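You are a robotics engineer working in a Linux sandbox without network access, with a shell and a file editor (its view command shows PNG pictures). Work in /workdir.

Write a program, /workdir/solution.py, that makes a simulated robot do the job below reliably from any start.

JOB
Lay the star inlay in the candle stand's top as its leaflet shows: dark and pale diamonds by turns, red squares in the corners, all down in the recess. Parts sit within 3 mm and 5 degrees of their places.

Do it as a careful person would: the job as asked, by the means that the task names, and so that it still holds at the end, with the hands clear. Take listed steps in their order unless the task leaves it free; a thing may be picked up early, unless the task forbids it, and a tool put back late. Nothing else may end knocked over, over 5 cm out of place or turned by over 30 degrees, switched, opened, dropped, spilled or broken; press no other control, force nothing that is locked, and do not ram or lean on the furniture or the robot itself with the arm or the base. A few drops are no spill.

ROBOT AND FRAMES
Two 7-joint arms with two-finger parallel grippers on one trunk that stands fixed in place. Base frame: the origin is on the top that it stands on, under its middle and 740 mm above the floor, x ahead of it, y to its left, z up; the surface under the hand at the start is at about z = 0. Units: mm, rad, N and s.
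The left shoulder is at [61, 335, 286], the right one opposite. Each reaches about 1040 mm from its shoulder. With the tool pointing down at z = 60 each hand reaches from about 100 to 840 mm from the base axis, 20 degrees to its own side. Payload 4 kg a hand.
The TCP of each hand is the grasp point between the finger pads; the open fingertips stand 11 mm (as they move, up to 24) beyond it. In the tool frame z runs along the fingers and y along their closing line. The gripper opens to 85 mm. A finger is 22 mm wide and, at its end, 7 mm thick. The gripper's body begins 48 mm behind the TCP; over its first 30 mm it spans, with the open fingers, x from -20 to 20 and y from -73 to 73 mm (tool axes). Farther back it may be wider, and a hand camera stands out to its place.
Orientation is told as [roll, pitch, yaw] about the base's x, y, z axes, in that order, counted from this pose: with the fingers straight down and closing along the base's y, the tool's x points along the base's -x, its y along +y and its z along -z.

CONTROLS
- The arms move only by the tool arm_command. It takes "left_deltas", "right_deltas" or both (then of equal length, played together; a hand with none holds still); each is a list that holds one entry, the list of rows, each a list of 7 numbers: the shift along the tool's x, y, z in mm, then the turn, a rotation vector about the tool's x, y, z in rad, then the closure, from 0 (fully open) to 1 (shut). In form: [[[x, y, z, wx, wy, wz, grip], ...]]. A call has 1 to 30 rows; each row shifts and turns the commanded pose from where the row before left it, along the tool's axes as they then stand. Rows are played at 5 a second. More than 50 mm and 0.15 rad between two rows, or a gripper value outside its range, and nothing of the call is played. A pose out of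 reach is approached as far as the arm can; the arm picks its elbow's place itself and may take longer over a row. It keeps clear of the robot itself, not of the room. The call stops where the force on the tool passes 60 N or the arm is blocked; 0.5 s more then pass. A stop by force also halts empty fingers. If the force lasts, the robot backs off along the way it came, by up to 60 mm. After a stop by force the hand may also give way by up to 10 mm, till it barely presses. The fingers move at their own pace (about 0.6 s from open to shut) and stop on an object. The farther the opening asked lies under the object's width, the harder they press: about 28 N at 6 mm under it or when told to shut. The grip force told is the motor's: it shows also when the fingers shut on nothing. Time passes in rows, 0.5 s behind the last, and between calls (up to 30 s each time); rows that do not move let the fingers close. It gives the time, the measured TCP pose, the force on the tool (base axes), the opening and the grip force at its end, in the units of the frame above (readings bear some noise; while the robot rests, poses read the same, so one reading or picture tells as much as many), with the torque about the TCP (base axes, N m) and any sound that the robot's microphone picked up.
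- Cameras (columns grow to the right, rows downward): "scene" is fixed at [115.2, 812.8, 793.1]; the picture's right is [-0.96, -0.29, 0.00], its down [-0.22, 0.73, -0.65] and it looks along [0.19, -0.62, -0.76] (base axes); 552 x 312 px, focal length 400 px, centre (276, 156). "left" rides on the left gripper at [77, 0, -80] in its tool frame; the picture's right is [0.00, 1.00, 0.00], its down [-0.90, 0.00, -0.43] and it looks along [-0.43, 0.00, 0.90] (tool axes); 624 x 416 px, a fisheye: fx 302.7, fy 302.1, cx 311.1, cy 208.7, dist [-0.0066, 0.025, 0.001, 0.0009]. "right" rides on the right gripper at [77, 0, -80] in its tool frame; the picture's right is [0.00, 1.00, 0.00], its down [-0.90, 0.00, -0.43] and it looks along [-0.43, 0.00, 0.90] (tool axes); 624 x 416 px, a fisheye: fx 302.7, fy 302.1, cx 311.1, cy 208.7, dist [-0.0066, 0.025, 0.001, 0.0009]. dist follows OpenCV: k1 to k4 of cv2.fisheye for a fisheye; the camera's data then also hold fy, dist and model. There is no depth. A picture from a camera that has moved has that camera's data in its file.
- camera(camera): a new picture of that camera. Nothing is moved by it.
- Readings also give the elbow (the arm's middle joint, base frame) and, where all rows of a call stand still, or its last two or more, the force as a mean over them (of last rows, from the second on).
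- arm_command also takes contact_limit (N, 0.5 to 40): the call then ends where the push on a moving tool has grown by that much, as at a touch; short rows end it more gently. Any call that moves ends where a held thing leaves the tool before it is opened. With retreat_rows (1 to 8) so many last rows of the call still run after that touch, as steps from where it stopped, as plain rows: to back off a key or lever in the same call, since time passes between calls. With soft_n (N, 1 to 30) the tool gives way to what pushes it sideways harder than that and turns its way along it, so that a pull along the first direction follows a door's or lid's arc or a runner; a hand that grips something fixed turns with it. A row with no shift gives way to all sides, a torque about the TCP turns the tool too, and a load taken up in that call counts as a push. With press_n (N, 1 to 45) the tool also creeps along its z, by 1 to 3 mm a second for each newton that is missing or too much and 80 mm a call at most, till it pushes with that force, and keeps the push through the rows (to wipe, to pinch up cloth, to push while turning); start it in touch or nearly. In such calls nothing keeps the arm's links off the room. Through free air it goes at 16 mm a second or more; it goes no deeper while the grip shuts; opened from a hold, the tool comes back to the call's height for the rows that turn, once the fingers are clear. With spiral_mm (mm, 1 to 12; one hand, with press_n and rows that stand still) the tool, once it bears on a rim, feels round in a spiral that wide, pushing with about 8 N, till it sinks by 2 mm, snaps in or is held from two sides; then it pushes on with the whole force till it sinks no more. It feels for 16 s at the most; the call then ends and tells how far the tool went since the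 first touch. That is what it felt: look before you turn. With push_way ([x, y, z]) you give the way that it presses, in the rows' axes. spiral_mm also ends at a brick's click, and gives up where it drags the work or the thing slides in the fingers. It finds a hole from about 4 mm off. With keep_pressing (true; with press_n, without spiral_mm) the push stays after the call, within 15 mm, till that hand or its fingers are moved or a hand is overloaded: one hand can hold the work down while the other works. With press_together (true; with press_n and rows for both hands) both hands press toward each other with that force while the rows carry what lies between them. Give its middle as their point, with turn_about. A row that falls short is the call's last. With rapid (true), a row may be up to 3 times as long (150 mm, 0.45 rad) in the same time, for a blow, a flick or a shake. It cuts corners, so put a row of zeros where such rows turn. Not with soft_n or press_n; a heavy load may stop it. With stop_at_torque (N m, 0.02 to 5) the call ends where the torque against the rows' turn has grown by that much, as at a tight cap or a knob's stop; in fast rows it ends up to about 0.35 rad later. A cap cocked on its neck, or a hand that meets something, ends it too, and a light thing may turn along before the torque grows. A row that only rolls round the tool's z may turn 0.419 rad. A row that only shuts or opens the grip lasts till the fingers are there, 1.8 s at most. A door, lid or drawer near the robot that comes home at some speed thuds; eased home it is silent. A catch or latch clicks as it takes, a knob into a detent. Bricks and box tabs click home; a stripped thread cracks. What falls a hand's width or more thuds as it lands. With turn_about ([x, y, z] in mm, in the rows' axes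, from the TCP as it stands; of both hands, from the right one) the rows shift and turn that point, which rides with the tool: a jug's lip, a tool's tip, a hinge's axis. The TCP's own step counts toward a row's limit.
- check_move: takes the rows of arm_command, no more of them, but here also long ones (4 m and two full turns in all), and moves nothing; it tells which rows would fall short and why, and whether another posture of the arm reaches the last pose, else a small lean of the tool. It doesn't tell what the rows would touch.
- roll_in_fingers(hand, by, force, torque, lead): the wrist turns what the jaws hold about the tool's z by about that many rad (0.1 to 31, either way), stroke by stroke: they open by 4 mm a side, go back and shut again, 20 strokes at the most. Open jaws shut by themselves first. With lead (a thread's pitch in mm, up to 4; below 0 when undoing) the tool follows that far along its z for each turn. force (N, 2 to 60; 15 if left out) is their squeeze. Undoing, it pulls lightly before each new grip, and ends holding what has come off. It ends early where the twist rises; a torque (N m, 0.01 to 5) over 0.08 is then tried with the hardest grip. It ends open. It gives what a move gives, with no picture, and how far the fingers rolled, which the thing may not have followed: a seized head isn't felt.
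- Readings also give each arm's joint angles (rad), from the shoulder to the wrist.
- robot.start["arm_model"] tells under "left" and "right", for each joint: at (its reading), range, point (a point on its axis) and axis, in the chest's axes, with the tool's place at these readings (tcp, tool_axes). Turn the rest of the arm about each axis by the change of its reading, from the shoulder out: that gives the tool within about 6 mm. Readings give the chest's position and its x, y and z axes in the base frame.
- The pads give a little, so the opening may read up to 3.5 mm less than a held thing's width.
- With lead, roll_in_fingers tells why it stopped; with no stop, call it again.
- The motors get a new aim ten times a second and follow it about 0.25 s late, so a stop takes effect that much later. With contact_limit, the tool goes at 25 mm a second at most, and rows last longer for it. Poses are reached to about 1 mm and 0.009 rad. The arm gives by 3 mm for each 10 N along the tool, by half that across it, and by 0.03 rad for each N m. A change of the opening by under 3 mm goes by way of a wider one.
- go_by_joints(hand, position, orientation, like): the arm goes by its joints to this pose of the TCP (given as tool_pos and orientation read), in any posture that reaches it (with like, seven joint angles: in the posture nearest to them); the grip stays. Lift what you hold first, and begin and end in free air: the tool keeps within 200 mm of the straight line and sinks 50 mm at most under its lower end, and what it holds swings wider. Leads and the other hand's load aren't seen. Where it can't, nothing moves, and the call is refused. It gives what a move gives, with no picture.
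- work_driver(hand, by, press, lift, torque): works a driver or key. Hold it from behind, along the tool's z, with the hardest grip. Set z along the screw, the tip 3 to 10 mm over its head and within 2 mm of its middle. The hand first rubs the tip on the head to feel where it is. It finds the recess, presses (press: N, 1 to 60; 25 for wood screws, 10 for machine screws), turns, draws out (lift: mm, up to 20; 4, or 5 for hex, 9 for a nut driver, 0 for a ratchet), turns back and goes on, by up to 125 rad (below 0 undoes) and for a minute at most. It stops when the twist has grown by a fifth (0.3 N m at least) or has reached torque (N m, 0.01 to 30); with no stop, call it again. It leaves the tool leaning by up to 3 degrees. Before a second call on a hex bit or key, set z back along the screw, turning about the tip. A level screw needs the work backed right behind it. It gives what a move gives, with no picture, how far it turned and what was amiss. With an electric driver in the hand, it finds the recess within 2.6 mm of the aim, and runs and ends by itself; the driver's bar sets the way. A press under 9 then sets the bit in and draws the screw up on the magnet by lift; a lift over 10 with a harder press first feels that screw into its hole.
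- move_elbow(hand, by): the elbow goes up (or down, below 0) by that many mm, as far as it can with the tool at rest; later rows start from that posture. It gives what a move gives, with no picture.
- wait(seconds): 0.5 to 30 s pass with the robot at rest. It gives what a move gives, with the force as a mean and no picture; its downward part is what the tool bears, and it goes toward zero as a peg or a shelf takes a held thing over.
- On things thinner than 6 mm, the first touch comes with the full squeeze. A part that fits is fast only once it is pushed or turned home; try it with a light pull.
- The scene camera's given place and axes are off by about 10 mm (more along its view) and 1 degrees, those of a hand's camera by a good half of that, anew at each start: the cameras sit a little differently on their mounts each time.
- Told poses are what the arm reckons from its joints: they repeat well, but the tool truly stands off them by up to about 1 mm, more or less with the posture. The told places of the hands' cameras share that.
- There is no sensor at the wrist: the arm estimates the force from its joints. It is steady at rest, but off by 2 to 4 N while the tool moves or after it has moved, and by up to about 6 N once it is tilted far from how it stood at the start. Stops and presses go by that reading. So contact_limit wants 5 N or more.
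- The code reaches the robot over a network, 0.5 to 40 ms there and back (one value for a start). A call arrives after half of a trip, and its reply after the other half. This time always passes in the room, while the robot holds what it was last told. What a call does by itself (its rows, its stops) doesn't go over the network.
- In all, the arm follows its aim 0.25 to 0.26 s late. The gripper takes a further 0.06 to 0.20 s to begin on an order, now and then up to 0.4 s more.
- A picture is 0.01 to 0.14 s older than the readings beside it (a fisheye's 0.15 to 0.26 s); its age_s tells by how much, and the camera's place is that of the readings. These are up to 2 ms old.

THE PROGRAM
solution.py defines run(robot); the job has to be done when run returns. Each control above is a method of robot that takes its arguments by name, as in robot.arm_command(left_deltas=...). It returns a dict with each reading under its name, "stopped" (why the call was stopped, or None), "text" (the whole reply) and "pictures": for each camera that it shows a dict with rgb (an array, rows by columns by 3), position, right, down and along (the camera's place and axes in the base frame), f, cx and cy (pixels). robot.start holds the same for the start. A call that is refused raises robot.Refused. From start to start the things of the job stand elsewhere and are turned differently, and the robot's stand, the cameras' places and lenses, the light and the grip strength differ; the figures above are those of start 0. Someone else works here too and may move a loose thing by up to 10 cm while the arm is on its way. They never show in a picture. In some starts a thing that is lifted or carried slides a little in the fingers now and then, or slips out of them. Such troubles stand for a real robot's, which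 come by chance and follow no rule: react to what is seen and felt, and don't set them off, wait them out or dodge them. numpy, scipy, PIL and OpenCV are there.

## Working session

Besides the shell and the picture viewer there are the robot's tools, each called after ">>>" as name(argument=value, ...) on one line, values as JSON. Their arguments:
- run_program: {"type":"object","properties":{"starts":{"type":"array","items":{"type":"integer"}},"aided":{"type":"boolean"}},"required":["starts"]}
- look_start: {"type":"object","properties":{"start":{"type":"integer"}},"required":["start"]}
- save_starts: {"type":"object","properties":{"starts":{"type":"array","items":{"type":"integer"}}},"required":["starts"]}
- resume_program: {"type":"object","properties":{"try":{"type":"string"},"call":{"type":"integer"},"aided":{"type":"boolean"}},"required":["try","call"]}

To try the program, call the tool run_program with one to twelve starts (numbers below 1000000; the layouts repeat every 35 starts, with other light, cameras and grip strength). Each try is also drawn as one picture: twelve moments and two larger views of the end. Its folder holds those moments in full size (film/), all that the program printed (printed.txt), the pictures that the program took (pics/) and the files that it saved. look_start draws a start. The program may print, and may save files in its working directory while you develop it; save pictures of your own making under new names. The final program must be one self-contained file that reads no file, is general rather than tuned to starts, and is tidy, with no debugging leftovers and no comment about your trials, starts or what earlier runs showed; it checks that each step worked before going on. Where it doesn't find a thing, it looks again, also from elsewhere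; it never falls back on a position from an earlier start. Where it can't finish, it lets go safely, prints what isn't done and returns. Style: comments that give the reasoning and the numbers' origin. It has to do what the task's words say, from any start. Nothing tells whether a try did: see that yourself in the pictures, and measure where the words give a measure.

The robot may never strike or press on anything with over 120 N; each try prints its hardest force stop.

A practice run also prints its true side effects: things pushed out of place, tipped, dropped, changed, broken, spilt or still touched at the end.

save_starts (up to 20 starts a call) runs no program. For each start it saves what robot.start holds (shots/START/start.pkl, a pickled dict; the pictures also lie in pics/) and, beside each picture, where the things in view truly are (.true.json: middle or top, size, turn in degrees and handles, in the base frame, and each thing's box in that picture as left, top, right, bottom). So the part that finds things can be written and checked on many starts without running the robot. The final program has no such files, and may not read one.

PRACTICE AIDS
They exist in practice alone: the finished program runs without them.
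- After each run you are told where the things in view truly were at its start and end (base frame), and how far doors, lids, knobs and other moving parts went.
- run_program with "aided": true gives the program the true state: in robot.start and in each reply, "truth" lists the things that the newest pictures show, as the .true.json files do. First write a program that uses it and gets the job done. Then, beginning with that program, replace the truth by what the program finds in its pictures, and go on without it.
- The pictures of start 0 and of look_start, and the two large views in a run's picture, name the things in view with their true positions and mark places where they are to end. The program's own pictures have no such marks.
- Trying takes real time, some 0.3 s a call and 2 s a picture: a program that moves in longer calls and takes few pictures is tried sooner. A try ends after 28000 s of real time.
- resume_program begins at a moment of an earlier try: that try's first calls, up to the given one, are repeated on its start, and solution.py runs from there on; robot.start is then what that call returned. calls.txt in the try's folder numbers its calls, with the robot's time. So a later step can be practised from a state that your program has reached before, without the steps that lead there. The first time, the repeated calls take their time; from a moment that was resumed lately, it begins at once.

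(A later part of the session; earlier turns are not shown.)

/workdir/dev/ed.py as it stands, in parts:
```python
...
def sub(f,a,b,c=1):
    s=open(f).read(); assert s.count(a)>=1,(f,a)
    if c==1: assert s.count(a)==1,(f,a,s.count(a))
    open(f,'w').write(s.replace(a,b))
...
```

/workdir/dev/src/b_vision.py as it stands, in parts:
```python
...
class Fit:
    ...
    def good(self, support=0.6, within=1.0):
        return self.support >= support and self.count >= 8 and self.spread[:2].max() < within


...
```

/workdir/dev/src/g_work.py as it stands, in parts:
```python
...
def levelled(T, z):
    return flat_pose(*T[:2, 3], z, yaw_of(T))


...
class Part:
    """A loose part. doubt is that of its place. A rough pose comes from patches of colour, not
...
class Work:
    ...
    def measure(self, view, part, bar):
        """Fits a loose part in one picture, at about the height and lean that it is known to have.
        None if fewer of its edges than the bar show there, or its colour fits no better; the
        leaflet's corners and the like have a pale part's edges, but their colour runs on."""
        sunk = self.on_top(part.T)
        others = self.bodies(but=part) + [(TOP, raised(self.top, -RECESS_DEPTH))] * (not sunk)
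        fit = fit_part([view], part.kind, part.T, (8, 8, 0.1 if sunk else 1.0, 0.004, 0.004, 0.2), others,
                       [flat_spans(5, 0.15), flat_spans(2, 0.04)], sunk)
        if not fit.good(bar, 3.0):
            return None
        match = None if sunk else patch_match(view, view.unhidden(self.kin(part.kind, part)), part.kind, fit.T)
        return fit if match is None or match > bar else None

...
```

```bash
cd /workdir && sed -n 360,700p dev/src/h_job.py
```

```text
            raise Trouble(f"the fingers missed a {NAME[part.kind]}")
        self.work.loose = [each for each in self.work.loose if each is not part]
        self.held, self.gripped, lying, part.T = part, hand.opening, part.T, inverse(hand.pose) @ part.T
        if plan.slot is None:
            return
        # The fingers hide little of a square's sides, so the squares tell where the pads centre a part.
        across = np.median(self.across) if self.across and part.kind != "red" else None
        self.hold = Hold(hand.look(), part.kind, lying, across)
        if not self.hold.measured:
            plan.slot = None
            return
        part.T = self.hold.T
        if part.kind == "red":
            self.across.append(part.T[1, 3])

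    def fetch(self, plan):
        """Takes a part to its slot or, if it can't be laid as it is gripped, to a handier spot."""
        hand, place = self.hand, plan.part.T[:3, 3]
        try:
            plan = self.approach(plan)
            self.grip(plan)
        except Trouble:
            self.mishaps.append(place)
            raise
        above = raised(hand.aim, 15)
        hand.glide(above, backed_off(above, HOVER - 15), pace=12, rest=True)
        self.check_hold()
        if plan.slot is None:
            self.put_aside()
        else:
            self.lay(plan.slot)

    def holds(self):
        """Fingers that have shut further than on the part have lost it."""
        if self.held is not None and self.hand.opening < self.gripped - 4:
            self.held = None
            self.mishaps.append(self.hand.pose[:3, 3])
        return self.held is not None

    def check_hold(self):
        name = NAME[self.held.kind]
        if not self.holds():
            raise Trouble(f"a {name} slipped out of the fingers")

    def measure_work(self):
        """Checks that the held part hasn't slid, and measures the work anew. The same camera saw
        both, so its errors and the arm's drop out of the way from the one to the other."""
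        view = self.look()
        self.check_hold()
        if not self.work.track_top(view):
            self.work.find_top(view)
            raise Trouble("the top is no longer where it was")
        if self.hold.kept(view) < 0.22:
            raise Trouble(f"a {NAME[self.held.kind]} has slid in the fingers")
        self.work.track_laid(view)

    def tool_for(self, place):
        """The tool pose that puts the held part at a pose in the top's frame."""
        return self.work.top @ place @ inverse(self.held.T)

    def settle_at(self, place, within, back):
        """Brings the held part to a pose in the top's frame. The arm ignores steps under 1 mm
        and lands up to 0.5 mm off, but reads its pose to 0.1 mm; so it draws back by a shift
        and comes anew till it has landed well. False if it was stopped."""
        hand, corners = self.hand, SHAPE[self.held.kind].vertices()[4:]
        aim = wanted = self.tool_for(place)
        back = pose(self.work.top[:3, :3] @ back)
        if not hand.glide(aim, pace=4, rest=True):
            return False
        for attempt in range(6):
            miss = carry(hand.pose @ self.held.T, corners) - carry(wanted @ self.held.T, corners)
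            if length(miss[:, :2]).max() < within + 0.03 * attempt:
                break
            aim = nudged(aim, 0.5 * step_between(hand.pose, wanted))
            if not hand.glide(back @ aim, aim, pace=3.5, rest=True):
                return False
        return True

    def lay(self, slot):
        """Carries the held part to a slot, sets it in and checks that it sits there."""
        hand, work, part = self.hand, self.work, self.held
        kind = part.kind
        seats, q, cost = self.place_costs(slot, inverse(part.T)[None])
        best = (cost[:, 0] + np.abs(q[:, 0] - hand.joints).max(1) / 3).argmin()
        if not np.isfinite(cost[best, 0]):
            raise Trouble(f"the {NAME[kind]} sits badly in the fingers")
        self.travel(hand, q[best, 0])
        seat = lambda: nearest_alike(work.seat(slot), kind, seats[best])
        for _ in range(2):
            self.measure_work()
            if self.set_pale(seat) if kind == "pale" else self.set_against_wall(seat):
                break
            hand.glide(raised(hand.aim, 20))
        else:
            raise Trouble(f"the {NAME[kind]} doesn't go in")
        hand.open_to(WIDTH[kind] + RELEASE_PLAY)
        self.held, work.laid[slot] = None, seat()
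        above = raised(hand.aim, 12)
        hand.glide(above, backed_off(above, 45), pace=12, rest=True)
        view = hand.look()
        if not (work.track_top(view) and work.confirm_laid(view, slot)):
            raise Trouble(f"a {NAME[kind]} may not sit in its place")
        work.track_laid(view)

    def fingers_clear(self, place):
        openings = self.hand.opening, WIDTH[self.held.kind] + RELEASE_PLAY
        return hand_gap(self.tool_for(place)[None], openings, self.work.top, self.work.bodies())[0]

    def set_against_wall(self, seat):
        """Squares and dark diamonds have open room toward the star's middle. They go down there,
        to 1.2 mm over the floor, and then slide out to their seats."""
        hand = self.hand
        inward = -2.8 * unit(seat()[:3, 3] * (1, 1, 0))
        if self.fingers_clear(raised(seat(), 1.2)) < 0:
            raise Trouble(f"the {NAME[self.held.kind]} sits badly in the fingers")
        gate, low = (self.tool_for(raised(pose(inward) @ seat(), z)) for z in (THICKNESS + 3, 1.2))
        if not (hand.glide(gate, pace=10) and hand.glide(low, pace=2.6, feel=True, rest=True)):
            return False
        self.measure_work()
        return self.settle_at(raised(seat(), 1.2), 0.45, inward)

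    def set_pale(self, seat):
        """A pale diamond is lined up just over its neighbours, and goes straight down between
        them till the fingertips are about to meet them."""
        hand = self.hand
        gate = THICKNESS + 2.5
        if not hand.glide(self.tool_for(raised(seat(), gate)), pace=10, rest=True):
            return False
        self.measure_work()
        if not self.settle_at(raised(seat(), gate), 0.3, 3 * UP):
            return False
        lowest = next((z for z in np.arange(1.0, 9.5, 0.25) if self.fingers_clear(raised(seat(), z)) > 0.8), None)
        if lowest is None:
            raise Trouble("the pale diamond sits badly in the fingers")
        if not hand.glide(raised(hand.aim, lowest - gate), pace=1.5, feel=True, rest=True):
            return False
        # Caught on a neighbour, it would pivot in the fingers rather than push back.
        self.measure_work()
        return True

    def free_spots(self):
        """The best spots of the bench to put a part down on, and what each costs."""
        hand, work = self.hand, self.work
        spots = self.room.at_level(THICKNESS / 2)[::4, ::4].reshape(-1, 3)
        free = np.minimum(self.room.clearance(spots), TOP.outside(carry(inverse(work.top), spots)) - 10)
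        for place in [T[:3, 3] for _, T in work.bodies()] + self.mishaps[-3:]:
            free = np.minimum(free, length((spots - place)[:, :2]) - TIP)
        away = length(spots[:, :2] - hand.chain.shoulder[:2])
        costs = ((np.maximum(0, 85 - free) / 15) ** 2 + (np.maximum(0, np.abs(away - 420) - 120) / 40) ** 2
                 + length(spots - hand.aim[:3, 3]) / 300 + self.chance.uniform(0, 0.5, len(spots)))
        chosen = [spot for spot in np.argsort(costs)[:30] if free[spot] > TIP + 10]
        if not chosen:
            raise Trouble("there is no free spot on the bench")
        return spots[chosen] * (1, 1, 0), costs[chosen]

    def put_aside(self):
        """Puts the held part down on a free and handy spot of the bench. One that is held by its
        faces is let go at 45 degrees, twice the lean at which it tips over, and falls flat."""
        hand, work, part = self.hand, self.work, self.held
        by_faces = abs(part.T[1, 2]) > 0.7
        rest = pose(axes=turn(by_faces * np.pi / 4 * unit(np.cross(UP, part.T[2, :3]))))
        rest = raised(rest, (5.0 if by_faces else 0.5) - carry(rest, SHAPE[part.kind].vertices())[:, 2].min())
        spots, costs = self.free_spots()
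        yaws = np.arange(0, 6.2, np.pi / 6)
        places = np.array([flat_pose(*spot, yaw) @ rest for spot in spots for yaw in yaws])
        tools, opening = places @ inverse(part.T), min(hand.opening + 14, FULL_OPENING)
        q, cost = self.descent_costs(tools, HOVER, opening)
        cost += np.repeat(costs, len(yaws)) + np.abs(q - hand.joints).max(1) / 3
        cost += 100 * (hand_gap(raised(tools, 3), (opening,), work.top, work.bodies()) < 1)
        best = cost.argmin()
        if cost[best] > HOPELESS:
            raise Trouble("there is no handy spot on the bench")
        spot = spots[best // len(yaws)]
        self.travel(hand, q[best])
        view = self.look()
        self.check_hold()
        if not shows_bench(view, spot, TIP):
            self.mishaps.append(spot)
            raise Trouble("a spot of the bench is no longer free")
        above = backed_off(tools[best], 15)
        hand.glide(backed_off(above, 10))
        hand.glide(above, tools[best], pace=2, feel=True)
        self.check_hold()
        hand.open_to(opening)
        self.held = None
        hand.glide(above, backed_off(above, HOVER - 15), pace=12, rest=True)
        if by_faces:
            self.examine(spot)
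        else:
            work.loose.append(Part(part.kind, levelled(places[best], THICKNESS)))
            work.notice(hand.look())

    def coax(self, part, goal):
        """Drags a part that lies on the top toward a pose in the top's frame, with the shut fingertips
        on its face, and stirs it there so that it drops past whatever it is caught on. Gives how
        far the face then is over that of a laid part, at the spot that was highest."""
        def height():
            return (inverse(work.top) @ hand.pose @ inverse(ways.poses[best]))[2, 3] - LAID

        hand, work, ways = self.hand, self.work, touches()
        lying, corners = inverse(work.top) @ part.T, SHAPE[part.kind].vertices()[:4]
        heights = carry(lying, corners)[:, 2]
        spot = carry(lying, 0.3 * corners[heights.argmax()] * (np.ptp(heights) > 1.5))
        face = flat_pose(*spot, yaw_of(lying))
        q, cost = self.descent_costs(work.top @ face @ ways.poses, 40, 0.0)
        best = (cost + ways.costs + np.abs(q - hand.joints).max(1) / 3).argmin()
        if cost[best] > HOPELESS:
            raise Trouble(f"the hand can't get at a {NAME[part.kind]}")
        self.rise()
        hand.open_to(0)
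        self.travel(hand, q[best])
        if not work.track_top(hand.look()):
            raise Trouble("the top is no longer where it was")
        tool = work.top @ face @ ways.poses[best]
        hand.glide(raised(tool, 16))
        touched = not hand.glide(raised(tool, LAID - 5 - spot[2]), pace=1.5, feel=True)
        # Anything lower than a laid part's face is the rim or the floor, and no part.
        if touched and height() > -3:
            # The stirring is wider than the play in a slot, and ends against the recess's wall.
            drag = carry(nearest_alike(goal, part.kind, lying) @ inverse(lying), spot) - spot
            angles = np.linspace(0, 4 * np.pi, 17) + np.arctan2(goal[1, 3], goal[0, 3])
            path = np.vstack([np.linspace(0, 1, 2 + int(length(drag) / 1.5))[:, None] * drag,
                              drag + 2.5 * np.c_[np.cos(angles), np.sin(angles), 0 * angles]])
            into_tool = work.top[:3, :3].T @ tool[:3, :3]
            steps = np.diff(path * (1, 1, 0), axis=0) @ into_tool
            hand.play(np.c_[steps, 0 * steps], press_n=PRESS, push_way=(-UP @ into_tool).tolist())
            hand.aim = hand.pose
        return height()

    def clear_top(self, part):
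        """Deals with a part that lies loose on the top. One that has all but reached its slot is
        coaxed in; else it is lifted out or, where the fingers find no room, dragged elsewhere."""
        work = self.work
        slot = work.slot_under(part)
        if slot is None or self.misses(part) % 3 == 2:
            plan = self.plan([part])
            if plan.cost < HOPELESS:
                return self.fetch(plan)
        self.mishaps.append(part.T[:3, 3])
        if part.rough:
            raise Trouble(f"the hand can't get at a {NAME[part.kind]}")
        if slot is None:
            shifts = [pose(turn(yaw * UP) @ (12, 0, 0)) @ part.T for yaw in self.chance.uniform(0, 6.3, 5)]
            outline = SHAPE[part.kind].outline(6, z=3 - THICKNESS)[0]
            room = gap_to_work(in_poses(np.array(shifts), outline), work.top, work.bodies(but=part)).mean(1)
            self.coax(part, levelled(inverse(work.top) @ shifts[room.argmax()], LAID))
        elif abs(self.coax(part, work.seat(slot))) < 1.5:
            work.laid[slot] = work.seat(slot)
            work.felt.add(slot)
        self.inspect()

    # ---- The whole ----

    def next_kind(self):
        return next((kind for slot, (kind, _) in enumerate(SLOTS) if slot not in self.work.laid), None)

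    def recover(self):
        """After trouble: frees the hand, and looks at everything that may have changed."""
        work = self.work
        self.unsearched[:] = 1
        self.hand.play([np.zeros(6)] * 2)
        if self.holds():
            self.put_aside()
        self.inspect()
        kinds, looked = [self.next_kind() or "pale"], []
        for number, place in list(enumerate(self.mishaps))[:-5:-1]:
            if ((number >= self.examined or work.missing(kinds)) and not work.on_top(pose(place), -20)
                    and all(length((place - other)[:2]) > 50 for other in looked)):
                self.examine(place)
                looked.append(place)
        self.examined = len(self.mishaps)
        self.seek(kinds, work.top[:3, 3], 350, 12)
        if work.missing(kinds):
            work.bar = max(work.bar - 0.06, 0.54)

    def step(self):
        """Does the next thing that is to be done. True once the star is seen to be whole."""
        work, kind = self.work, self.next_kind()
        strays = [part for part in work.loose if work.on_top(part.T)]
        parts = [part for part in work.loose if part.kind == kind]
        if kind is None:
            self.inspect()
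            return self.next_kind() is None
        if strays:
            self.clear_top(max(strays, key=lambda part: part.T[2, 3]))
        elif parts:
            self.fetch(self.plan(parts))
        else:
            raise Trouble(f"no {NAME[kind]} is to be seen")
        return False

    def run(self):
        self.choose_hand(self.rough_top())
        troubled, troubles = False, 0
        for _ in range(MOST_STEPS):
            try:
                if not self.hand.calibrated:
                    self.survey()
                elif troubled:
                    self.recover()
                elif self.step():
                    break
                troubled = False
            except Trouble as trouble:
                print(f"Looking again: {trouble}.")
                troubled, troubles = True, troubles + 1
                if troubles > MOST_TROUBLES:
                    break
        self.finish()

    def finish(self):
        """Lets go of what is still held, lifts the hand clear and tells how far the job got."""
        hand = self.hand
        try:
            if self.holds():
                self.put_aside()
        except Trouble:
            if self.holds():
                hand.glide(raised(hand.aim, -hand.aim[2, 3]), pace=3, feel=True)
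                hand.open_to(hand.opening + 10)
        self.rise()
        open_slots = [NAME[kind] for slot, (kind, _) in enumerate(SLOTS) if slot not in self.work.laid]
        print("Not laid: " + ", ".join(open_slots) + "." if open_slots else "The star is laid.")


def run(robot):
    Job(robot).run()
```

```bash
cd /workdir && cat dev/log.py dev/ed.py dev/build.py dev/mkres.py; cat dev/t19.py; ls dev runs
```

```text
# ---- development logging (not part of the final program) ----
import pickle, time, traceback
np.set_printoptions(suppress=True, linewidth=200, precision=2)
_LOG = open('log.txt', 'w')
_S = {'job': None, 'views': [], 'n': 0}
def _t():
    j = _S['job']; return max(h.reading['t'] for h in j.hands) if j else 0
def _p(*a): print('%6.1f' % _t(), *a, file=_LOG, flush=True)
def _f(T): return '(%.1f %.1f %.1f y%.1f t%.1f)' % (*T[:3, 3], np.degrees(yaw_of(T)), np.degrees(tilt_of(T)))
def _wrap(cls, name, after=None, before=None):
    f = getattr(cls, name)
    def g(self, *a, **k):
        if before: before(self, *a, **k)
        r = f(self, *a, **k)
        if after: after(self, r, *a, **k)
        return r
    setattr(cls, name, g)
def _look(self, v):
    v.id = len(_S['views']); v.fits = []; v.opening = self.opening; _S['views'].append(v)
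    _p('look', v.id, 'tool', _f(v.tool @ pose(axes=TOOL_DOWN)), 'w', self.opening)
_wrap(Hand, 'look', _look)
_wrap(Hand, 'play', lambda s, r, *a, **k: r or _p('STOP', s.reading['stopped'], _f(s.pose @ pose(axes=TOOL_DOWN)), s.reading[s.side + '_force']))
def _hop(s, r, q):
    if np.abs(s.joints - q).max() > 0.2: _p('HOP off', s.joints - q)
_wrap(Hand, 'hop', _hop)
_wrap(Hand, 'follow', None, lambda s, ps: len(ps) > 1 and _p('  via', [s.chain.tool_pose(q)[0][:3, 3].round().tolist() for q in ps]))
_fp = fit_pose
def fit_pose(views, edges_at, guess, doubt, searches=()):
    r = _fp(views, edges_at, guess, doubt, searches); _S.setdefault('fits', []).append(r)
    for view in views:
        if hasattr(view, 'fits') and r.count:
            e = edges_at(view, r.T); view.fits.append((e.surface, e.points, e.normals, r.T.copy(), r.support))
    return r
def _hold(s, r, view, kind, guess, across):
    f = _S['fits'][-1]; _p('  hold', s.measured, 'moved', (s.T - inverse(view.tool) @ guess)[:3, 3], 'sup %.2f n%d' % (f.support, f.count), 'at', s.T[:3, 3], 'bias', _S['job'].hand.bias[:3, 3])
_wrap(Hold, '__init__', _hold)
def _kept(s, r, view):
    view.fits.append((s.crosswise.surface, s.crosswise.points, s.crosswise.normals, view.tool @ s.frame, r)); _p('  kept %.2f' % r)
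_wrap(Hold, 'kept', _kept)
_ti = Trouble.__init__
def _trouble(s, m): _ti(s, m); _p('TROUBLE', m, _f(_S['job'].hand.pose @ pose(axes=TOOL_DOWN)))
Trouble.__init__ = _trouble
_cal = calibrate
def calibrate(lens, views, tops):
    r = _cal(lens, views, tops); _p('calib', lens.change * [1, 1, 1, 1e3, 1e3, 1e3, 1e3, 1, 1, 1e3], _f(r[0]), 'dis %.2f' % r[1]); return r
_wrap(Work, 'find_top', lambda s, r, *a, **k: _p('  find_top', r, s.top is not None and _f(s.top)))
_wrap(Work, 'track_top', lambda s, r, v, *a, **k: _p('  top', r, _f(s.top), 'sup %.2f n%d' % (v.fits[-1][4], len(v.fits[-1][1])) if v.fits else ''))
def _notice(s, r, v):
    k = ''.join(sorted(p.kind[0] for p in s.loose))
    if k != _S.get('k'): _p('  loose', ' '.join('%s(%.0f,%.0f,%.0f)' % (p.kind[0], *p.T[:3, 3]) for p in s.loose))
    _S['k'] = k
_wrap(Work, 'notice', _notice)
_wrap(Job, 'plan', lambda s, r, *a, **k: _p('PLAN', r.part.kind, _f(r.part.T), 'slot', r.slot, 'cost %.1f' % r.cost, 'tilt %.0f' % np.degrees(np.arcsin(r.grip[2, 0])), 'open %.0f' % r.grips.opening, 'q', r.posture))
_wrap(Job, 'grip', lambda s, r, plan: _p('  picked', plan.slot, 'w', s.hand.opening, s.hand.reading[s.hand.side + '_finger_force']))
def _settle(s, r, place, within, back):
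    m = step_between(s.work.top @ place, s.hand.pose @ s.held.T); _p('  settled', r, m[:3], 'rot', 1e3 * m[3:], 'F', s.hand.reading[s.hand.side + '_force'])
_wrap(Job, 'settle_at', _settle)
def _offs(s, slot):
    kind, P = SLOTS[slot]; out = []
    for f in _S['fits']:
        m = step_between(P, nearest_alike(inverse(s.top) @ f.T, kind, P)); out.append('%s %s s%.2f n%d' % (m[:3], np.degrees(m[3:]).round(1), f.support, f.count))
    return ' | '.join(out)
def _slot(s, r, views, slot):
    if _S['fits'] or not r: _p('  SLOT', slot, r, slot in s.laid, 'col', face_likeness(views, SLOTS[slot][0], s.top @ SLOTS[slot][1], s.bodies(but=slot)), '|', _offs(s, slot))
_wrap(Work, 'check_slot', _slot, lambda *a: _S.update(fits=[]))
def _pre(s, view, slot):
    _S.update(fits=[]); kind, P = SLOTS[slot]; _S['exp'] = step_between(P, nearest_alike(s.laid[slot], kind, P))
_wrap(Work, 'confirm_laid', lambda s, r, view, slot: _p('  LAID', slot, r, 'exp', _S['exp'][:2], '%.1f' % np.degrees(_S['exp'][5]), '|', _offs(s, slot)), _pre)
_wrap(Work, 'fit_fallen', lambda s, r, views, kind, guess, eye: _p('  fallen', kind, _f(guess), '->', _f(r.T), 's%.2f n%d' % (r.support, r.count)))
_wrap(Work, 'find_fallen', lambda s, r, *a: _p('  FOUND missing', s.missing(), ' '.join('%s%s%s' % (p.kind[0], 'R' * p.rough, _f(p.T)) for p in s.loose if p.rough or s.on_top(p.T) or tilt_of(p.T) > .02)))
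_fs = fit_standing
def fit_standing(views, kind, *a):
    r = _fs(views, kind, *a); _p('  standing', kind, '%.2f' % r[0], r[1] is not None and _f(r[1])); return r
_wrap(Job, 'coax', lambda s, r, part, goal: _p('  COAXED %.2f' % r, s.hand.reading[s.hand.side + '_force'], s.hand.reading['text'][:150].replace('\n', ' ')), lambda s, part, goal: _p('COAX', part.kind, _f(inverse(s.work.top) @ part.T), '->', _f(goal)))
for _n in ('recover', 'put_aside', 'inspect', 'seek', 'examine'):
    _wrap(Job, _n, None, lambda s, *a, _n=_n: _p(_n.upper(), *(a if _n == 'examine' else ())))
def _snap(s, *a):
    w = s.work; _S.setdefault('snaps', []).append(dict(t=_t(), top=w.top.copy(), laid={k: T.copy() for k, T in w.laid.items()}, loose=[(p.kind, p.T.copy()) for p in w.loose], across=list(s.across), mishaps=list(s.mishaps), held=s.held is not None))
_wrap(Job, 'step', None, _snap); _wrap(Job, 'recover', None, _snap)
def run(robot):
    t0 = time.process_time()
    for c in ('left', 'right', 'scene'):
        if c not in robot.start['pictures']: robot.start['pictures'].update(robot.camera(camera=c)['pictures'])
    job = _S['job'] = Job(robot)
    try: globals().get('DEV_RUN', Job.run)(job)
    except Exception: traceback.print_exc(file=__import__('sys').stdout)
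    vs = [dict(rgb=cv2.imencode('.png', np.uint8(v.rgb))[1], tool=v.tool, opening=v.opening, fits=v.fits, bench=v.bench_tone) for v in _S['views']]
    L = job.hand.lens
    pickle.dump(dict(views=vs, snaps=_S.get('snaps'), side=job.hand.side, lens=(L.told, L.dist, L.told_mount, L.change), height=np.int16(job.room.height), top=job.work.top, laid=job.work.laid,
                     loose=[(p.kind, p.T) for p in job.work.loose]), open('log.pkl', 'wb'))
    print('END t=%.0f cpu=%.0f laid %d views %d' % (_t(), time.process_time() - t0, len(job.work.laid), len(vs)))
A,B,C,D,R,F,G,H=['dev/src/'+n+'.py' for n in 'a_geometry b_vision c_arm d_hand e_room f_grips g_work h_job'.split()]
def sub(f,a,b,c=1):
    s=open(f).read(); assert s.count(a)>=1,(f,a)
    if c==1: assert s.count(a)==1,(f,a,s.count(a))
    open(f,'w').write(s.replace(a,b))
def between(f,a,b,new):
    s=open(f).read(); assert s.count(a)==1,(f,a,s.count(a)); i=s.index(a); j=s.index(b,i+len(a)) if b else len(s)
    open(f,'w').write(s[:i]+new+s[j:])
import glob,sys,os
d=os.path.dirname(os.path.abspath(__file__))
s=''.join(open(f).read() for f in sorted(glob.glob(d+'/src/*.py')))
for t in sys.argv[1:]: s+='\n\n'+open(d+'/'+t).read()
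compile(s,'solution.py','exec')
open(d+'/../solution.py','w').write(s);print(len(s.splitlines()),'lines')
# python3 dev/mkres.py run_dir [time] [extra python run before the loop] -> dev/x_res.py ; prints the call to resume at
import sys,pickle,zlib,base64,numpy as np
d=sys.argv[1];L=pickle.load(open(d+'/log.pkl','rb'));t=float(sys.argv[2]) if len(sys.argv)>2 else 1e9
S=dict(top=L['top'],laid=L['laid'],loose=L['loose'],across=[],mishaps=[],t=t)
if L.get('snaps') and t<1e8: S=[s for s in L['snaps'] if s['t']<=t+.06][-1]
call=[l.split() for l in open(d+'/calls.txt') if l[0].isdigit() and float(l.split()[1])<=S['t']+.06][-1]
print('snapshot t',S['t'],'held',S.get('held'),'laid',sorted(S['laid']),'call',call[:4])
blob=base64.b64encode(zlib.compress(pickle.dumps(dict(S=S,lens=L['lens'],height=L['height'],side=L.get('side','left'),bench=L['views'][-1]['bench']))))
open('dev/x_res.py','w').write('''MOST_TROUBLES = 5
def DEV_RUN(job):
    import zlib, base64
    Z = pickle.loads(zlib.decompress(base64.b64decode(%r))); S = Z['S']
    h = job.hand = job.hands[Z['side'] == 'right']; h.lens.told_mount = Z['lens'][2]; h.lens.correct(Z['lens'][3]); h.lens.bench_tone = Z['bench']; h.calibrated = True
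    job.room.height = np.float64(Z['height']); job.room.layers = None; w = job.work
    w.top, w.laid, w.loose = S['top'], S['laid'], [Part(k, T) for k, T in S['loose']]
    job.across, job.mishaps = S['across'], S['mishaps']; job.examined = max(0, len(job.mishaps) - 1)
    job.choose_hand = lambda place: None
    %s
    job.recover()
    job.run()
'''%(blob,sys.argv[3] if len(sys.argv)>3 else 'pass'))
from show import *
rows=[]
for d in sys.argv[1:]:
    s=int(d.split('start')[1]);top,parts,_=truth(s);L,view=load(d)
    for i in range(len(L['views'])):
        v=view(i)
        if v.camera[2,3]<120 or (i>8 and v.camera[2,3]<230 and i%4): continue
        w=Work();w.top=top
        for kind,g in spot_parts(v,top,0.5):
            if w.on_top(g): continue
            f=w.measure(v,Part(kind,levelled(g,13)))
            if not f.good(.6,3): continue
            true=any(k==kind and apart(T,f.T)<12 for k,T in parts)
            m=patch_match(v,v.unhidden([(SHAPE[k],T) for k,T in parts if k==kind and apart(T,f.T)>12]),kind,f.T)
            rows.append((s,i,kind,true,*f.T[:2,3].round(),f.support,np.nan if m is None else m))
for k in SHAPE:
    m=np.array([r[-1] for r in rows if r[3] and r[2]==k]);print(k,len(m),np.isnan(m).sum(),np.nanpercentile(m,[0,2,5,10,25,50]))
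print([(r[0],r[1],r[2],round(r[-2],2),round(float(r[-1]),2)) for r in rows if r[3] and r[-1]<.75])
print('FALSE',[(r[0],r[1],r[2],int(r[4]),int(r[5]),round(float(r[-2]),2),round(float(r[-1]),2)) for r in rows if not r[3]])
dev:
build.py
camlib.py
e1.py
e2.py
e3.py
e4.py
e5.py
e6.py
ed.py
explib.py
lib.py
log.py
mkres.py
mont.py
plot.py
show.py
src
src_012
summ.py
summ2.py
t1.py
t10.py
t11.py
t12.py
t13.py
t14.py
t15.py
t16.py
t17.py
t18.py
t19.py
t2.py
t20.py
t21.py
t22.py
t23.py
t24.py
t3.py
t4.py
t5.py
t6.py
t7.py
t8.py
t9.py
x_d1.py
x_d2.py
x_p3.py
x_res.py
x_survey.py

runs:
003_start0
004_start0
005_start0
006_start0
007_start0
008_start0
009_start0
009_start7
010_start2
011_start2
011_start4
012_start13
012_start19
012_start2
012_start24
012_start4
012_start5
013_start13
014_start13
015_start13
016_start19
017_start19
018_start2
```

```bash
cd /workdir && cat dev/show.py && python3 - <<'E'
s=open('dev/t19.py').read()
s=s.replace("f=w.measure(v,Part(kind,levelled(g,13)))\n            if not f.good(.6,3): continue","f=w.measure(v,Part(kind,levelled(g,13)),-9)\n            if f is None or not f.good(.55,3): continue")
open('dev/t19.py','w').write(s)
E
time PYTHONPATH=dev:$PYTHONPATH python3 dev/t19.py runs/012_start*
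```

```text
# python3 dev/show.py run_dir ids... [-s scale] [-c x0,y0,x1,y1] [-n cols]
import sys
from lib import *
def load(d):
    L=pickle.load(open(d+'/log.pkl','rb'));told,dist,mount,change=L['lens']
    lens=Lens(dict(f=told[0],fy=told[1],cx=told[2],cy=told[3],dist=dist),mount);lens.correct(change)
    def view(i):
        v=L['views'][i];C=v['tool']@mount;lens.bench_tone=v['bench']
        V=View(dict(rgb=cv2.imdecode(v['rgb'],1),position=C[:3,3],right=C[:3,0],down=C[:3,1],along=C[:3,2]),lens,v['opening']);V.logged=v['fits'];V.opening=v['opening'];return V
    return L,view
if __name__=='__main__':
    a=sys.argv[2:];sc=1;crop=None;cols=2;ids=[];ov=True;hand=False
    while a:
        x=a.pop(0)
        if x=='-s': sc=float(a.pop(0))
        elif x=='-c': crop=[int(t) for t in a.pop(0).split(',')]
        elif x=='-n': cols=int(a.pop(0))
        elif x=='-p': ov=False
        elif x=='-h': hand=True
        else: ids.append(x)
    L,view=load(sys.argv[1]);ims=[]
    for i in ids:
        if i=='map':
            im=cv2.applyColorMap(np.uint8(L['height']*255.0/330),cv2.COLORMAP_VIRIDIS)[:,:,::-1].copy()
            for T in [T for k,T in L['loose']]+[L['top']]:
                c=(T[:2,3]-Room.CORNER)/5;cv2.circle(im,(int(c[1]),int(c[0])),3,(255,0,0),-1)
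            ims.append(cv2.resize(im[::-1,::-1][:,:330],None,fx=1.66,fy=1.66,interpolation=cv2.INTER_NEAREST));continue
        v=view(int(i))
        im=draw(v,edges=[(Edges(s,p,n),T) for s,p,n,T,sup in v.logged] if ov else [],sc=sc)
        if hand:
            m=cv2.resize(np.uint8(v.covered(v.hand)),im.shape[1::-1]);cv2.drawContours(im,cv2.findContours(m,cv2.RETR_LIST,cv2.CHAIN_APPROX_NONE)[0],-1,(0,255,255),1)
        if crop: im=im[int(crop[1]*sc):int(crop[3]*sc),int(crop[0]*sc):int(crop[2]*sc)].copy()
        cv2.putText(im,str(i),(4,16),0,.6,(255,255,0),2);ims.append(im)
    save(ims,'a',min(cols,len(ims)))
red 94 0 [1. 1. 1. 1. 1. 1.]
dark 135 1 [0.95 0.98 0.99 0.99 0.99 0.99]
pale 160 0 [0.69 0.75 0.78 0.82 0.86 0.91]
[(19, 1, 'pale', np.float64(1.0), 0.69), (24, 1, 'pale', np.float64(1.0), 0.7), (24, 5, 'pale', np.float64(1.0), 0.74)]
FALSE [(13, 0, 'pale', 532, 689, 0.83, -0.34), (13, 1, 'pale', 206, 82, 0.69, 0.35), (13, 1, 'pale', 535, 296, 0.75, -0.13), (13, 4, 'pale', 538, 673, 0.58, -0.29), (19, 0, 'pale', 540, 403, 0.83, -0.28), (19, 1, 'pale', 533, 3, 0.75, 0.1), (19, 1, 'pale', 533, 390, 0.56, -0.18), (19, 2, 'pale', 298, 476, 0.64, nan), (19, 2, 'pale', 537, 2, 0.62, 0.06), (19, 5, 'pale', 535, 2, 0.78, -0.08), (19, 36, 'pale', 534, 1, 0.82, 0.05), (19, 44, 'dark', 400, 418, 0.87, 0.99), (19, 48, 'pale', 532, 4, 0.8, 0.4), (2, 0, 'pale', 526, -29, 0.67, -0.02), (2, 1, 'pale', 533, -34, 0.75, 0.15), (2, 2, 'pale', 535, -34, 0.75, 0.03), (2, 5, 'pale', 537, -35, 0.62, 0.1), (2, 53, 'dark', 393, -90, 0.72, 0.97), (2, 53, 'pale', 197, -217, 0.67, 0.43), (2, 53, 'pale', 529, -34, 0.72, 0.27), (2, 58, 'pale', 201, -212, 0.56, 0.41), (2, 63, 'dark', 392, -87, 0.79, 0.89), (2, 63, 'pale', 199, -218, 0.67, 0.48), (2, 63, 'pale', 530, -31, 0.67, 0.24), (24, 1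, 'pale', 531, 0, 0.67, -0.14), (24, 5, 'pale', 390, -5, 0.56, nan), (24, 12, 'red', 409, -56, 0.97, 1.0), (24, 20, 'red', 456, 156, 1.0, -0.93), (24, 28, 'red', 139, -101, 1.0, 1.0), (24, 40, 'red', 138, -122, 1.0, 1.0), (4, 0, 'pale', 542, 696, 0.67, -0.27), (4, 2, 'pale', 540, 695, 0.71, -0.22), (4, 28, 'red', 346, 390, 0.8, -0.9), (5, 0, 'pale', 527, 685, 0.75, -0.34), (5, 1, 'pale', 204, 84, 0.58, 0.35), (5, 1, 'pale', 534, 683, 0.75, 0.08), (5, 60, 'dark', 420, 259, 0.83, 0.99), (5, 64, 'dark', 419, 240, 0.8, 0.99)]
real	2m8.245s
user	1m56.856s
sys	0m0.675s
```

```bash
cd /workdir && python3 - <<'E'
exec(open('dev/ed.py').read())
sub(G,"return fit if match is None or match > bar else None","return fit if match is None or match > bar - 0.12 else None")
sub(G,"None if fewer of its edges than the bar show there, or its colour fits no better; the\n        leaflet's corners and the like have a pale part's edges, but their colour runs on.","None if fewer of its edges than the bar show there, or its colour fits much worse; the\n        leaflet's corners and the like have a pale part's edges, but their colour runs on.")
E
cat dev/x_p3.py; echo "MOST_TROUBLES = 8
MOST_STEPS = 45" > dev/x_p8.py; python3 dev/build.py log.py x_p8.py
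```

```text
MOST_TROUBLES = 4
2340 lines
```

>>> run_program(starts=[0,1,3,6,7,8,10,14,17,18,21,22])

```text
start 0: the simulator could not run this start; take another

start 1: the simulator could not run this start; take another

start 3: the simulator could not run this start; take another

start 6: the simulator could not run this start; take another

start 7: the simulator could not run this start; take another

start 8: the simulator could not run this start; take another

start 10: the simulator could not run this start; take another

start 14: the simulator could not run this start; take another

start 17: the program ran to its end; ended at 178 s after 121 calls; force stops 0; side effects: none; picture: runs/019_start17/film.png
truly, at the start (base frame, mm): candle stand top middle [290.0, 545.0, 14.0], turned -90.0 degrees; walnut diamond middle [61.0, 747.0, 7.0], turned -80.0 degrees; holly diamond middle [255.0, 745.0, 7.0], turned -121.0 degrees; walnut diamond middle [340.0, 737.0, 7.0], turned 106.0 degrees; holly diamond middle [236.0, 861.0, 7.0], turned -171.0 degrees; walnut diamond middle [34.0, 448.0, 7.0], turned -121.0 degrees; holly diamond middle [212.0, 289.0, 7.0], turned -20.0 degrees; walnut diamond middle [305.0, 271.0, 7.0], turned 85.0 degrees; holly diamond middle [253.0, 368.0, 7.0], turned -159.0 degrees; padauk square middle [406.0, 833.0, 7.0], turned 46.0 degrees; padauk square middle [421.0, 713.0, 7.0], turned -103.0 degrees; padauk square middle [380.0, 361.0, 7.0], turned -11.0 degrees; padauk square middle [370.0, 264.0, 7.0], turned -104.0 degrees; spray gun leaflet middle [569.0, -60.0, 133.0], turned -90.0 degrees; air cap middle [233.0, 142.0, 18.0], turned -90.0 degrees; retaining ring middle [297.0, 185.0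, 12.0], turned -90.0 degrees
truly, at the end (base frame, mm): candle stand top middle [290.0, 545.0, 14.0], turned -90.0 degrees; walnut diamond middle [61.0, 747.0, 7.0], turned -80.0 degrees; holly diamond middle [255.0, 745.0, 7.0], turned -121.0 degrees; walnut diamond middle [340.0, 737.0, 7.0], turned 106.0 degrees; holly diamond middle [236.0, 861.0, 7.0], turned -171.0 degrees; walnut diamond middle [34.0, 448.0, 7.0], turned -121.0 degrees; holly diamond middle [212.0, 289.0, 7.0], turned -20.0 degrees; walnut diamond middle [305.0, 271.0, 7.0], turned 85.0 degrees; holly diamond middle [253.0, 368.0, 7.0], turned -159.0 degrees; padauk square middle [406.0, 833.0, 7.0], turned 46.0 degrees; padauk square middle [421.0, 713.0, 7.0], turned -103.0 degrees; padauk square middle [380.0, 361.0, 7.0], turned -11.0 degrees; padauk square middle [370.0, 264.0, 7.0], turned -104.0 degrees; inlay leaflet middle [564.0, 573.0, 133.0], turned -91.0 degrees; air baffle middle [155.0, 215.0, 5.0], turned -90.0 degrees; retaining ring middle [297.0, 185.0, 12.0], turned -90.0 degrees
Looking again: the top is no longer where it was.
Looking again: the top is no longer where it was.
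Looking again: the top is no longer where it was.
Looking again: the top is no longer where it was.
Looking again: the top is no longer where it was.
Looking again: the top is no longer where it was.
Looking again: the top is no longer where it was.
Looking again: the top is no longer where it was.
Looking again: the top is no longer where it was.
Not laid: red square, red square, red square, red square, dark diamond, dark diamond, dark diamond, dark diamond, pale diamond, pale diamond, pale diamond, pale diamond.
END t=178 cpu=21 laid 0 views 28

start 18: the program did not end by itself; ended at 359 s after 246 calls; force stops 0; side effects: none; picture: runs/019_start18/film.png
truly, at the start (base frame, mm): candle stand top middle [340.0, 195.0, 14.0], turned -90.0 degrees; walnut diamond middle [154.0, 405.0, 7.0], turned 80.0 degrees; holly diamond middle [238.0, 384.0, 7.0], turned 50.0 degrees; walnut diamond middle [327.0, 365.0, 7.0], turned 0.0 degrees; holly diamond middle [331.0, 456.0, 7.0], turned 46.0 degrees; walnut diamond middle [237.0, -18.0, 7.0], turned 14.0 degrees; holly diamond middle [115.0, -6.0, 7.0], turned 28.0 degrees; walnut diamond middle [445.0, -170.0, 7.0], turned 40.0 degrees; holly diamond middle [397.0, -36.0, 7.0], turned -93.0 degrees; padauk square middle [514.0, 476.0, 7.0], turned -69.0 degrees; padauk square middle [448.0, 395.0, 7.0], turned 51.0 degrees; padauk square middle [482.0, 14.0, 7.0], turned -25.0 degrees; padauk square middle [460.0, -62.0, 7.0], turned 47.0 degrees; retaining ring middle [347.0, -165.0, 12.0], turned -90.0 degrees; fluid nozzle middle [273.0, -135.0, 11.0], turned -90.0 degrees; inlay leaflet middle [626.0, 206.0, 133.0], turned -90.0 degrees
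truly, at the end (base frame, mm): candle stand top middle [340.0, 194.0, 14.0], turned -90.0 degrees; walnut diamond middle [304.0, 179.0, 26.0], turned 22.0 degrees; holly diamond middle [238.0, 384.0, 7.0], turned 50.0 degrees; walnut diamond middle [325.0, 230.0, 26.0], turned -66.0 degrees; holly diamond middle [331.0, 456.0, 7.0], turned 46.0 degrees; walnut diamond middle [377.0, 209.0, 26.0], turned 23.0 degrees; holly diamond middle [115.0, -6.0, 7.0], turned 28.0 degrees; walnut diamond middle [355.0, 157.0, 26.0], turned 114.0 degrees; holly diamond middle [397.0, -36.0, 7.0], turned -93.0 degrees; padauk square middle [288.0, 245.0, 26.0], turned 90.0 degrees; padauk square middle [391.0, 143.0, 26.0], turned 1.0 degrees; padauk square middle [289.0, 143.0, 26.0], turned 0.0 degrees; padauk square middle [391.0, 245.0, 26.0], turned 91.0 degrees; inlay leaflet middle [626.0, 206.0, 133.0], turned -90.0 degrees; fluid nozzle middle [273.0, -135.0, 11.0], turned -90.0 degrees; air baffle middle [205.0, -135.0, 5.0], turned -90.0 degrees
truly, parts that move: right pull-out support slides from 0 (shut) to 260 (open) mm: 0 at the start, 0 to 0 on the way, 0 at the end

start 21: the program ran to its end; ended at 114 s after 90 calls; force stops 0; side effects: none; picture: runs/019_start21/film.png
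truly, at the start (base frame, mm): candle stand top middle [239.0, 496.0, 14.0], turned 85.0 degrees; walnut diamond middle [74.0, 709.0, 7.0], turned -130.0 degrees; holly diamond middle [243.0, 718.0, 7.0], turned -21.0 degrees; walnut diamond middle [348.0, 681.0, 7.0], turned 137.0 degrees; holly diamond middle [290.0, 786.0, 7.0], turned 169.0 degrees; walnut diamond middle [215.0, 327.0, 7.0], turned 178.0 degrees; holly diamond middle [185.0, 230.0, 7.0], turned -30.0 degrees; walnut diamond middle [337.0, 224.0, 7.0], turned 5.0 degrees; holly diamond middle [322.0, 328.0, 7.0], turned 4.0 degrees; padauk square middle [457.0, 748.0, 7.0], turned 80.0 degrees; padauk square middle [439.0, 660.0, 7.0], turned -88.0 degrees; padauk square middle [439.0, 283.0, 7.0], turned 177.0 degrees; padauk square middle [490.0, 161.0, 7.0], turned -140.0 degrees; retaining ring middle [347.0, 135.0, 12.0], turned -90.0 degrees; air cap middle [283.0, 92.0, 18.0], turned -90.0 degrees; spray gun leaflet middle [619.0, -110.0, 133.0], turned -90.0 degrees
truly, at the end (base frame, mm): candle stand top middle [239.0, 496.0, 14.0], turned 85.0 degrees; holly diamond middle [243.0, 718.0, 7.0], turned -21.0 degrees; walnut diamond middle [348.0, 681.0, 7.0], turned 137.0 degrees; holly diamond middle [290.0, 786.0, 7.0], turned 169.0 degrees; walnut diamond middle [215.0, 327.0, 7.0], turned 178.0 degrees; holly diamond middle [185.0, 230.0, 7.0], turned -30.0 degrees; walnut diamond middle [337.0, 224.0, 7.0], turned 5.0 degrees; holly diamond middle [322.0, 328.0, 7.0], turned 4.0 degrees; padauk square middle [457.0, 748.0, 7.0], turned 80.0 degrees; padauk square middle [439.0, 660.0, 7.0], turned -88.0 degrees; padauk square middle [439.0, 283.0, 7.0], turned 177.0 degrees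; padauk square middle [490.0, 161.0, 7.0], turned -140.0 degrees; inlay leaflet middle [598.0, 468.0, 133.0], turned -93.0 degrees; fluid nozzle middle [273.0, 165.0, 11.0], turned -90.0 degrees; air baffle middle [205.0, 165.0, 5.0], turned -90.0 degrees; retaining ring middle [347.0, 135.0, 12.0], turned -90.0 degrees
Looking again: the top is no longer where it was.
Looking again: the top is no longer where it was.
Looking again: the top is no longer where it was.
Looking again: the top is no longer where it was.
Looking again: the top is no longer where it was.
Looking again: the top is no longer where it was.
Looking again: the top is no longer where it was.
Looking again: the top is no longer where it was.
Looking again: the top is no longer where it was.
Not laid: red square, red square, red square, red square, dark diamond, dark diamond, dark diamond, dark diamond, pale diamond, pale diamond, pale diamond, pale diamond.
END t=114 cpu=17 laid 0 views 21

start 22: the simulator could not run this start; take another
```

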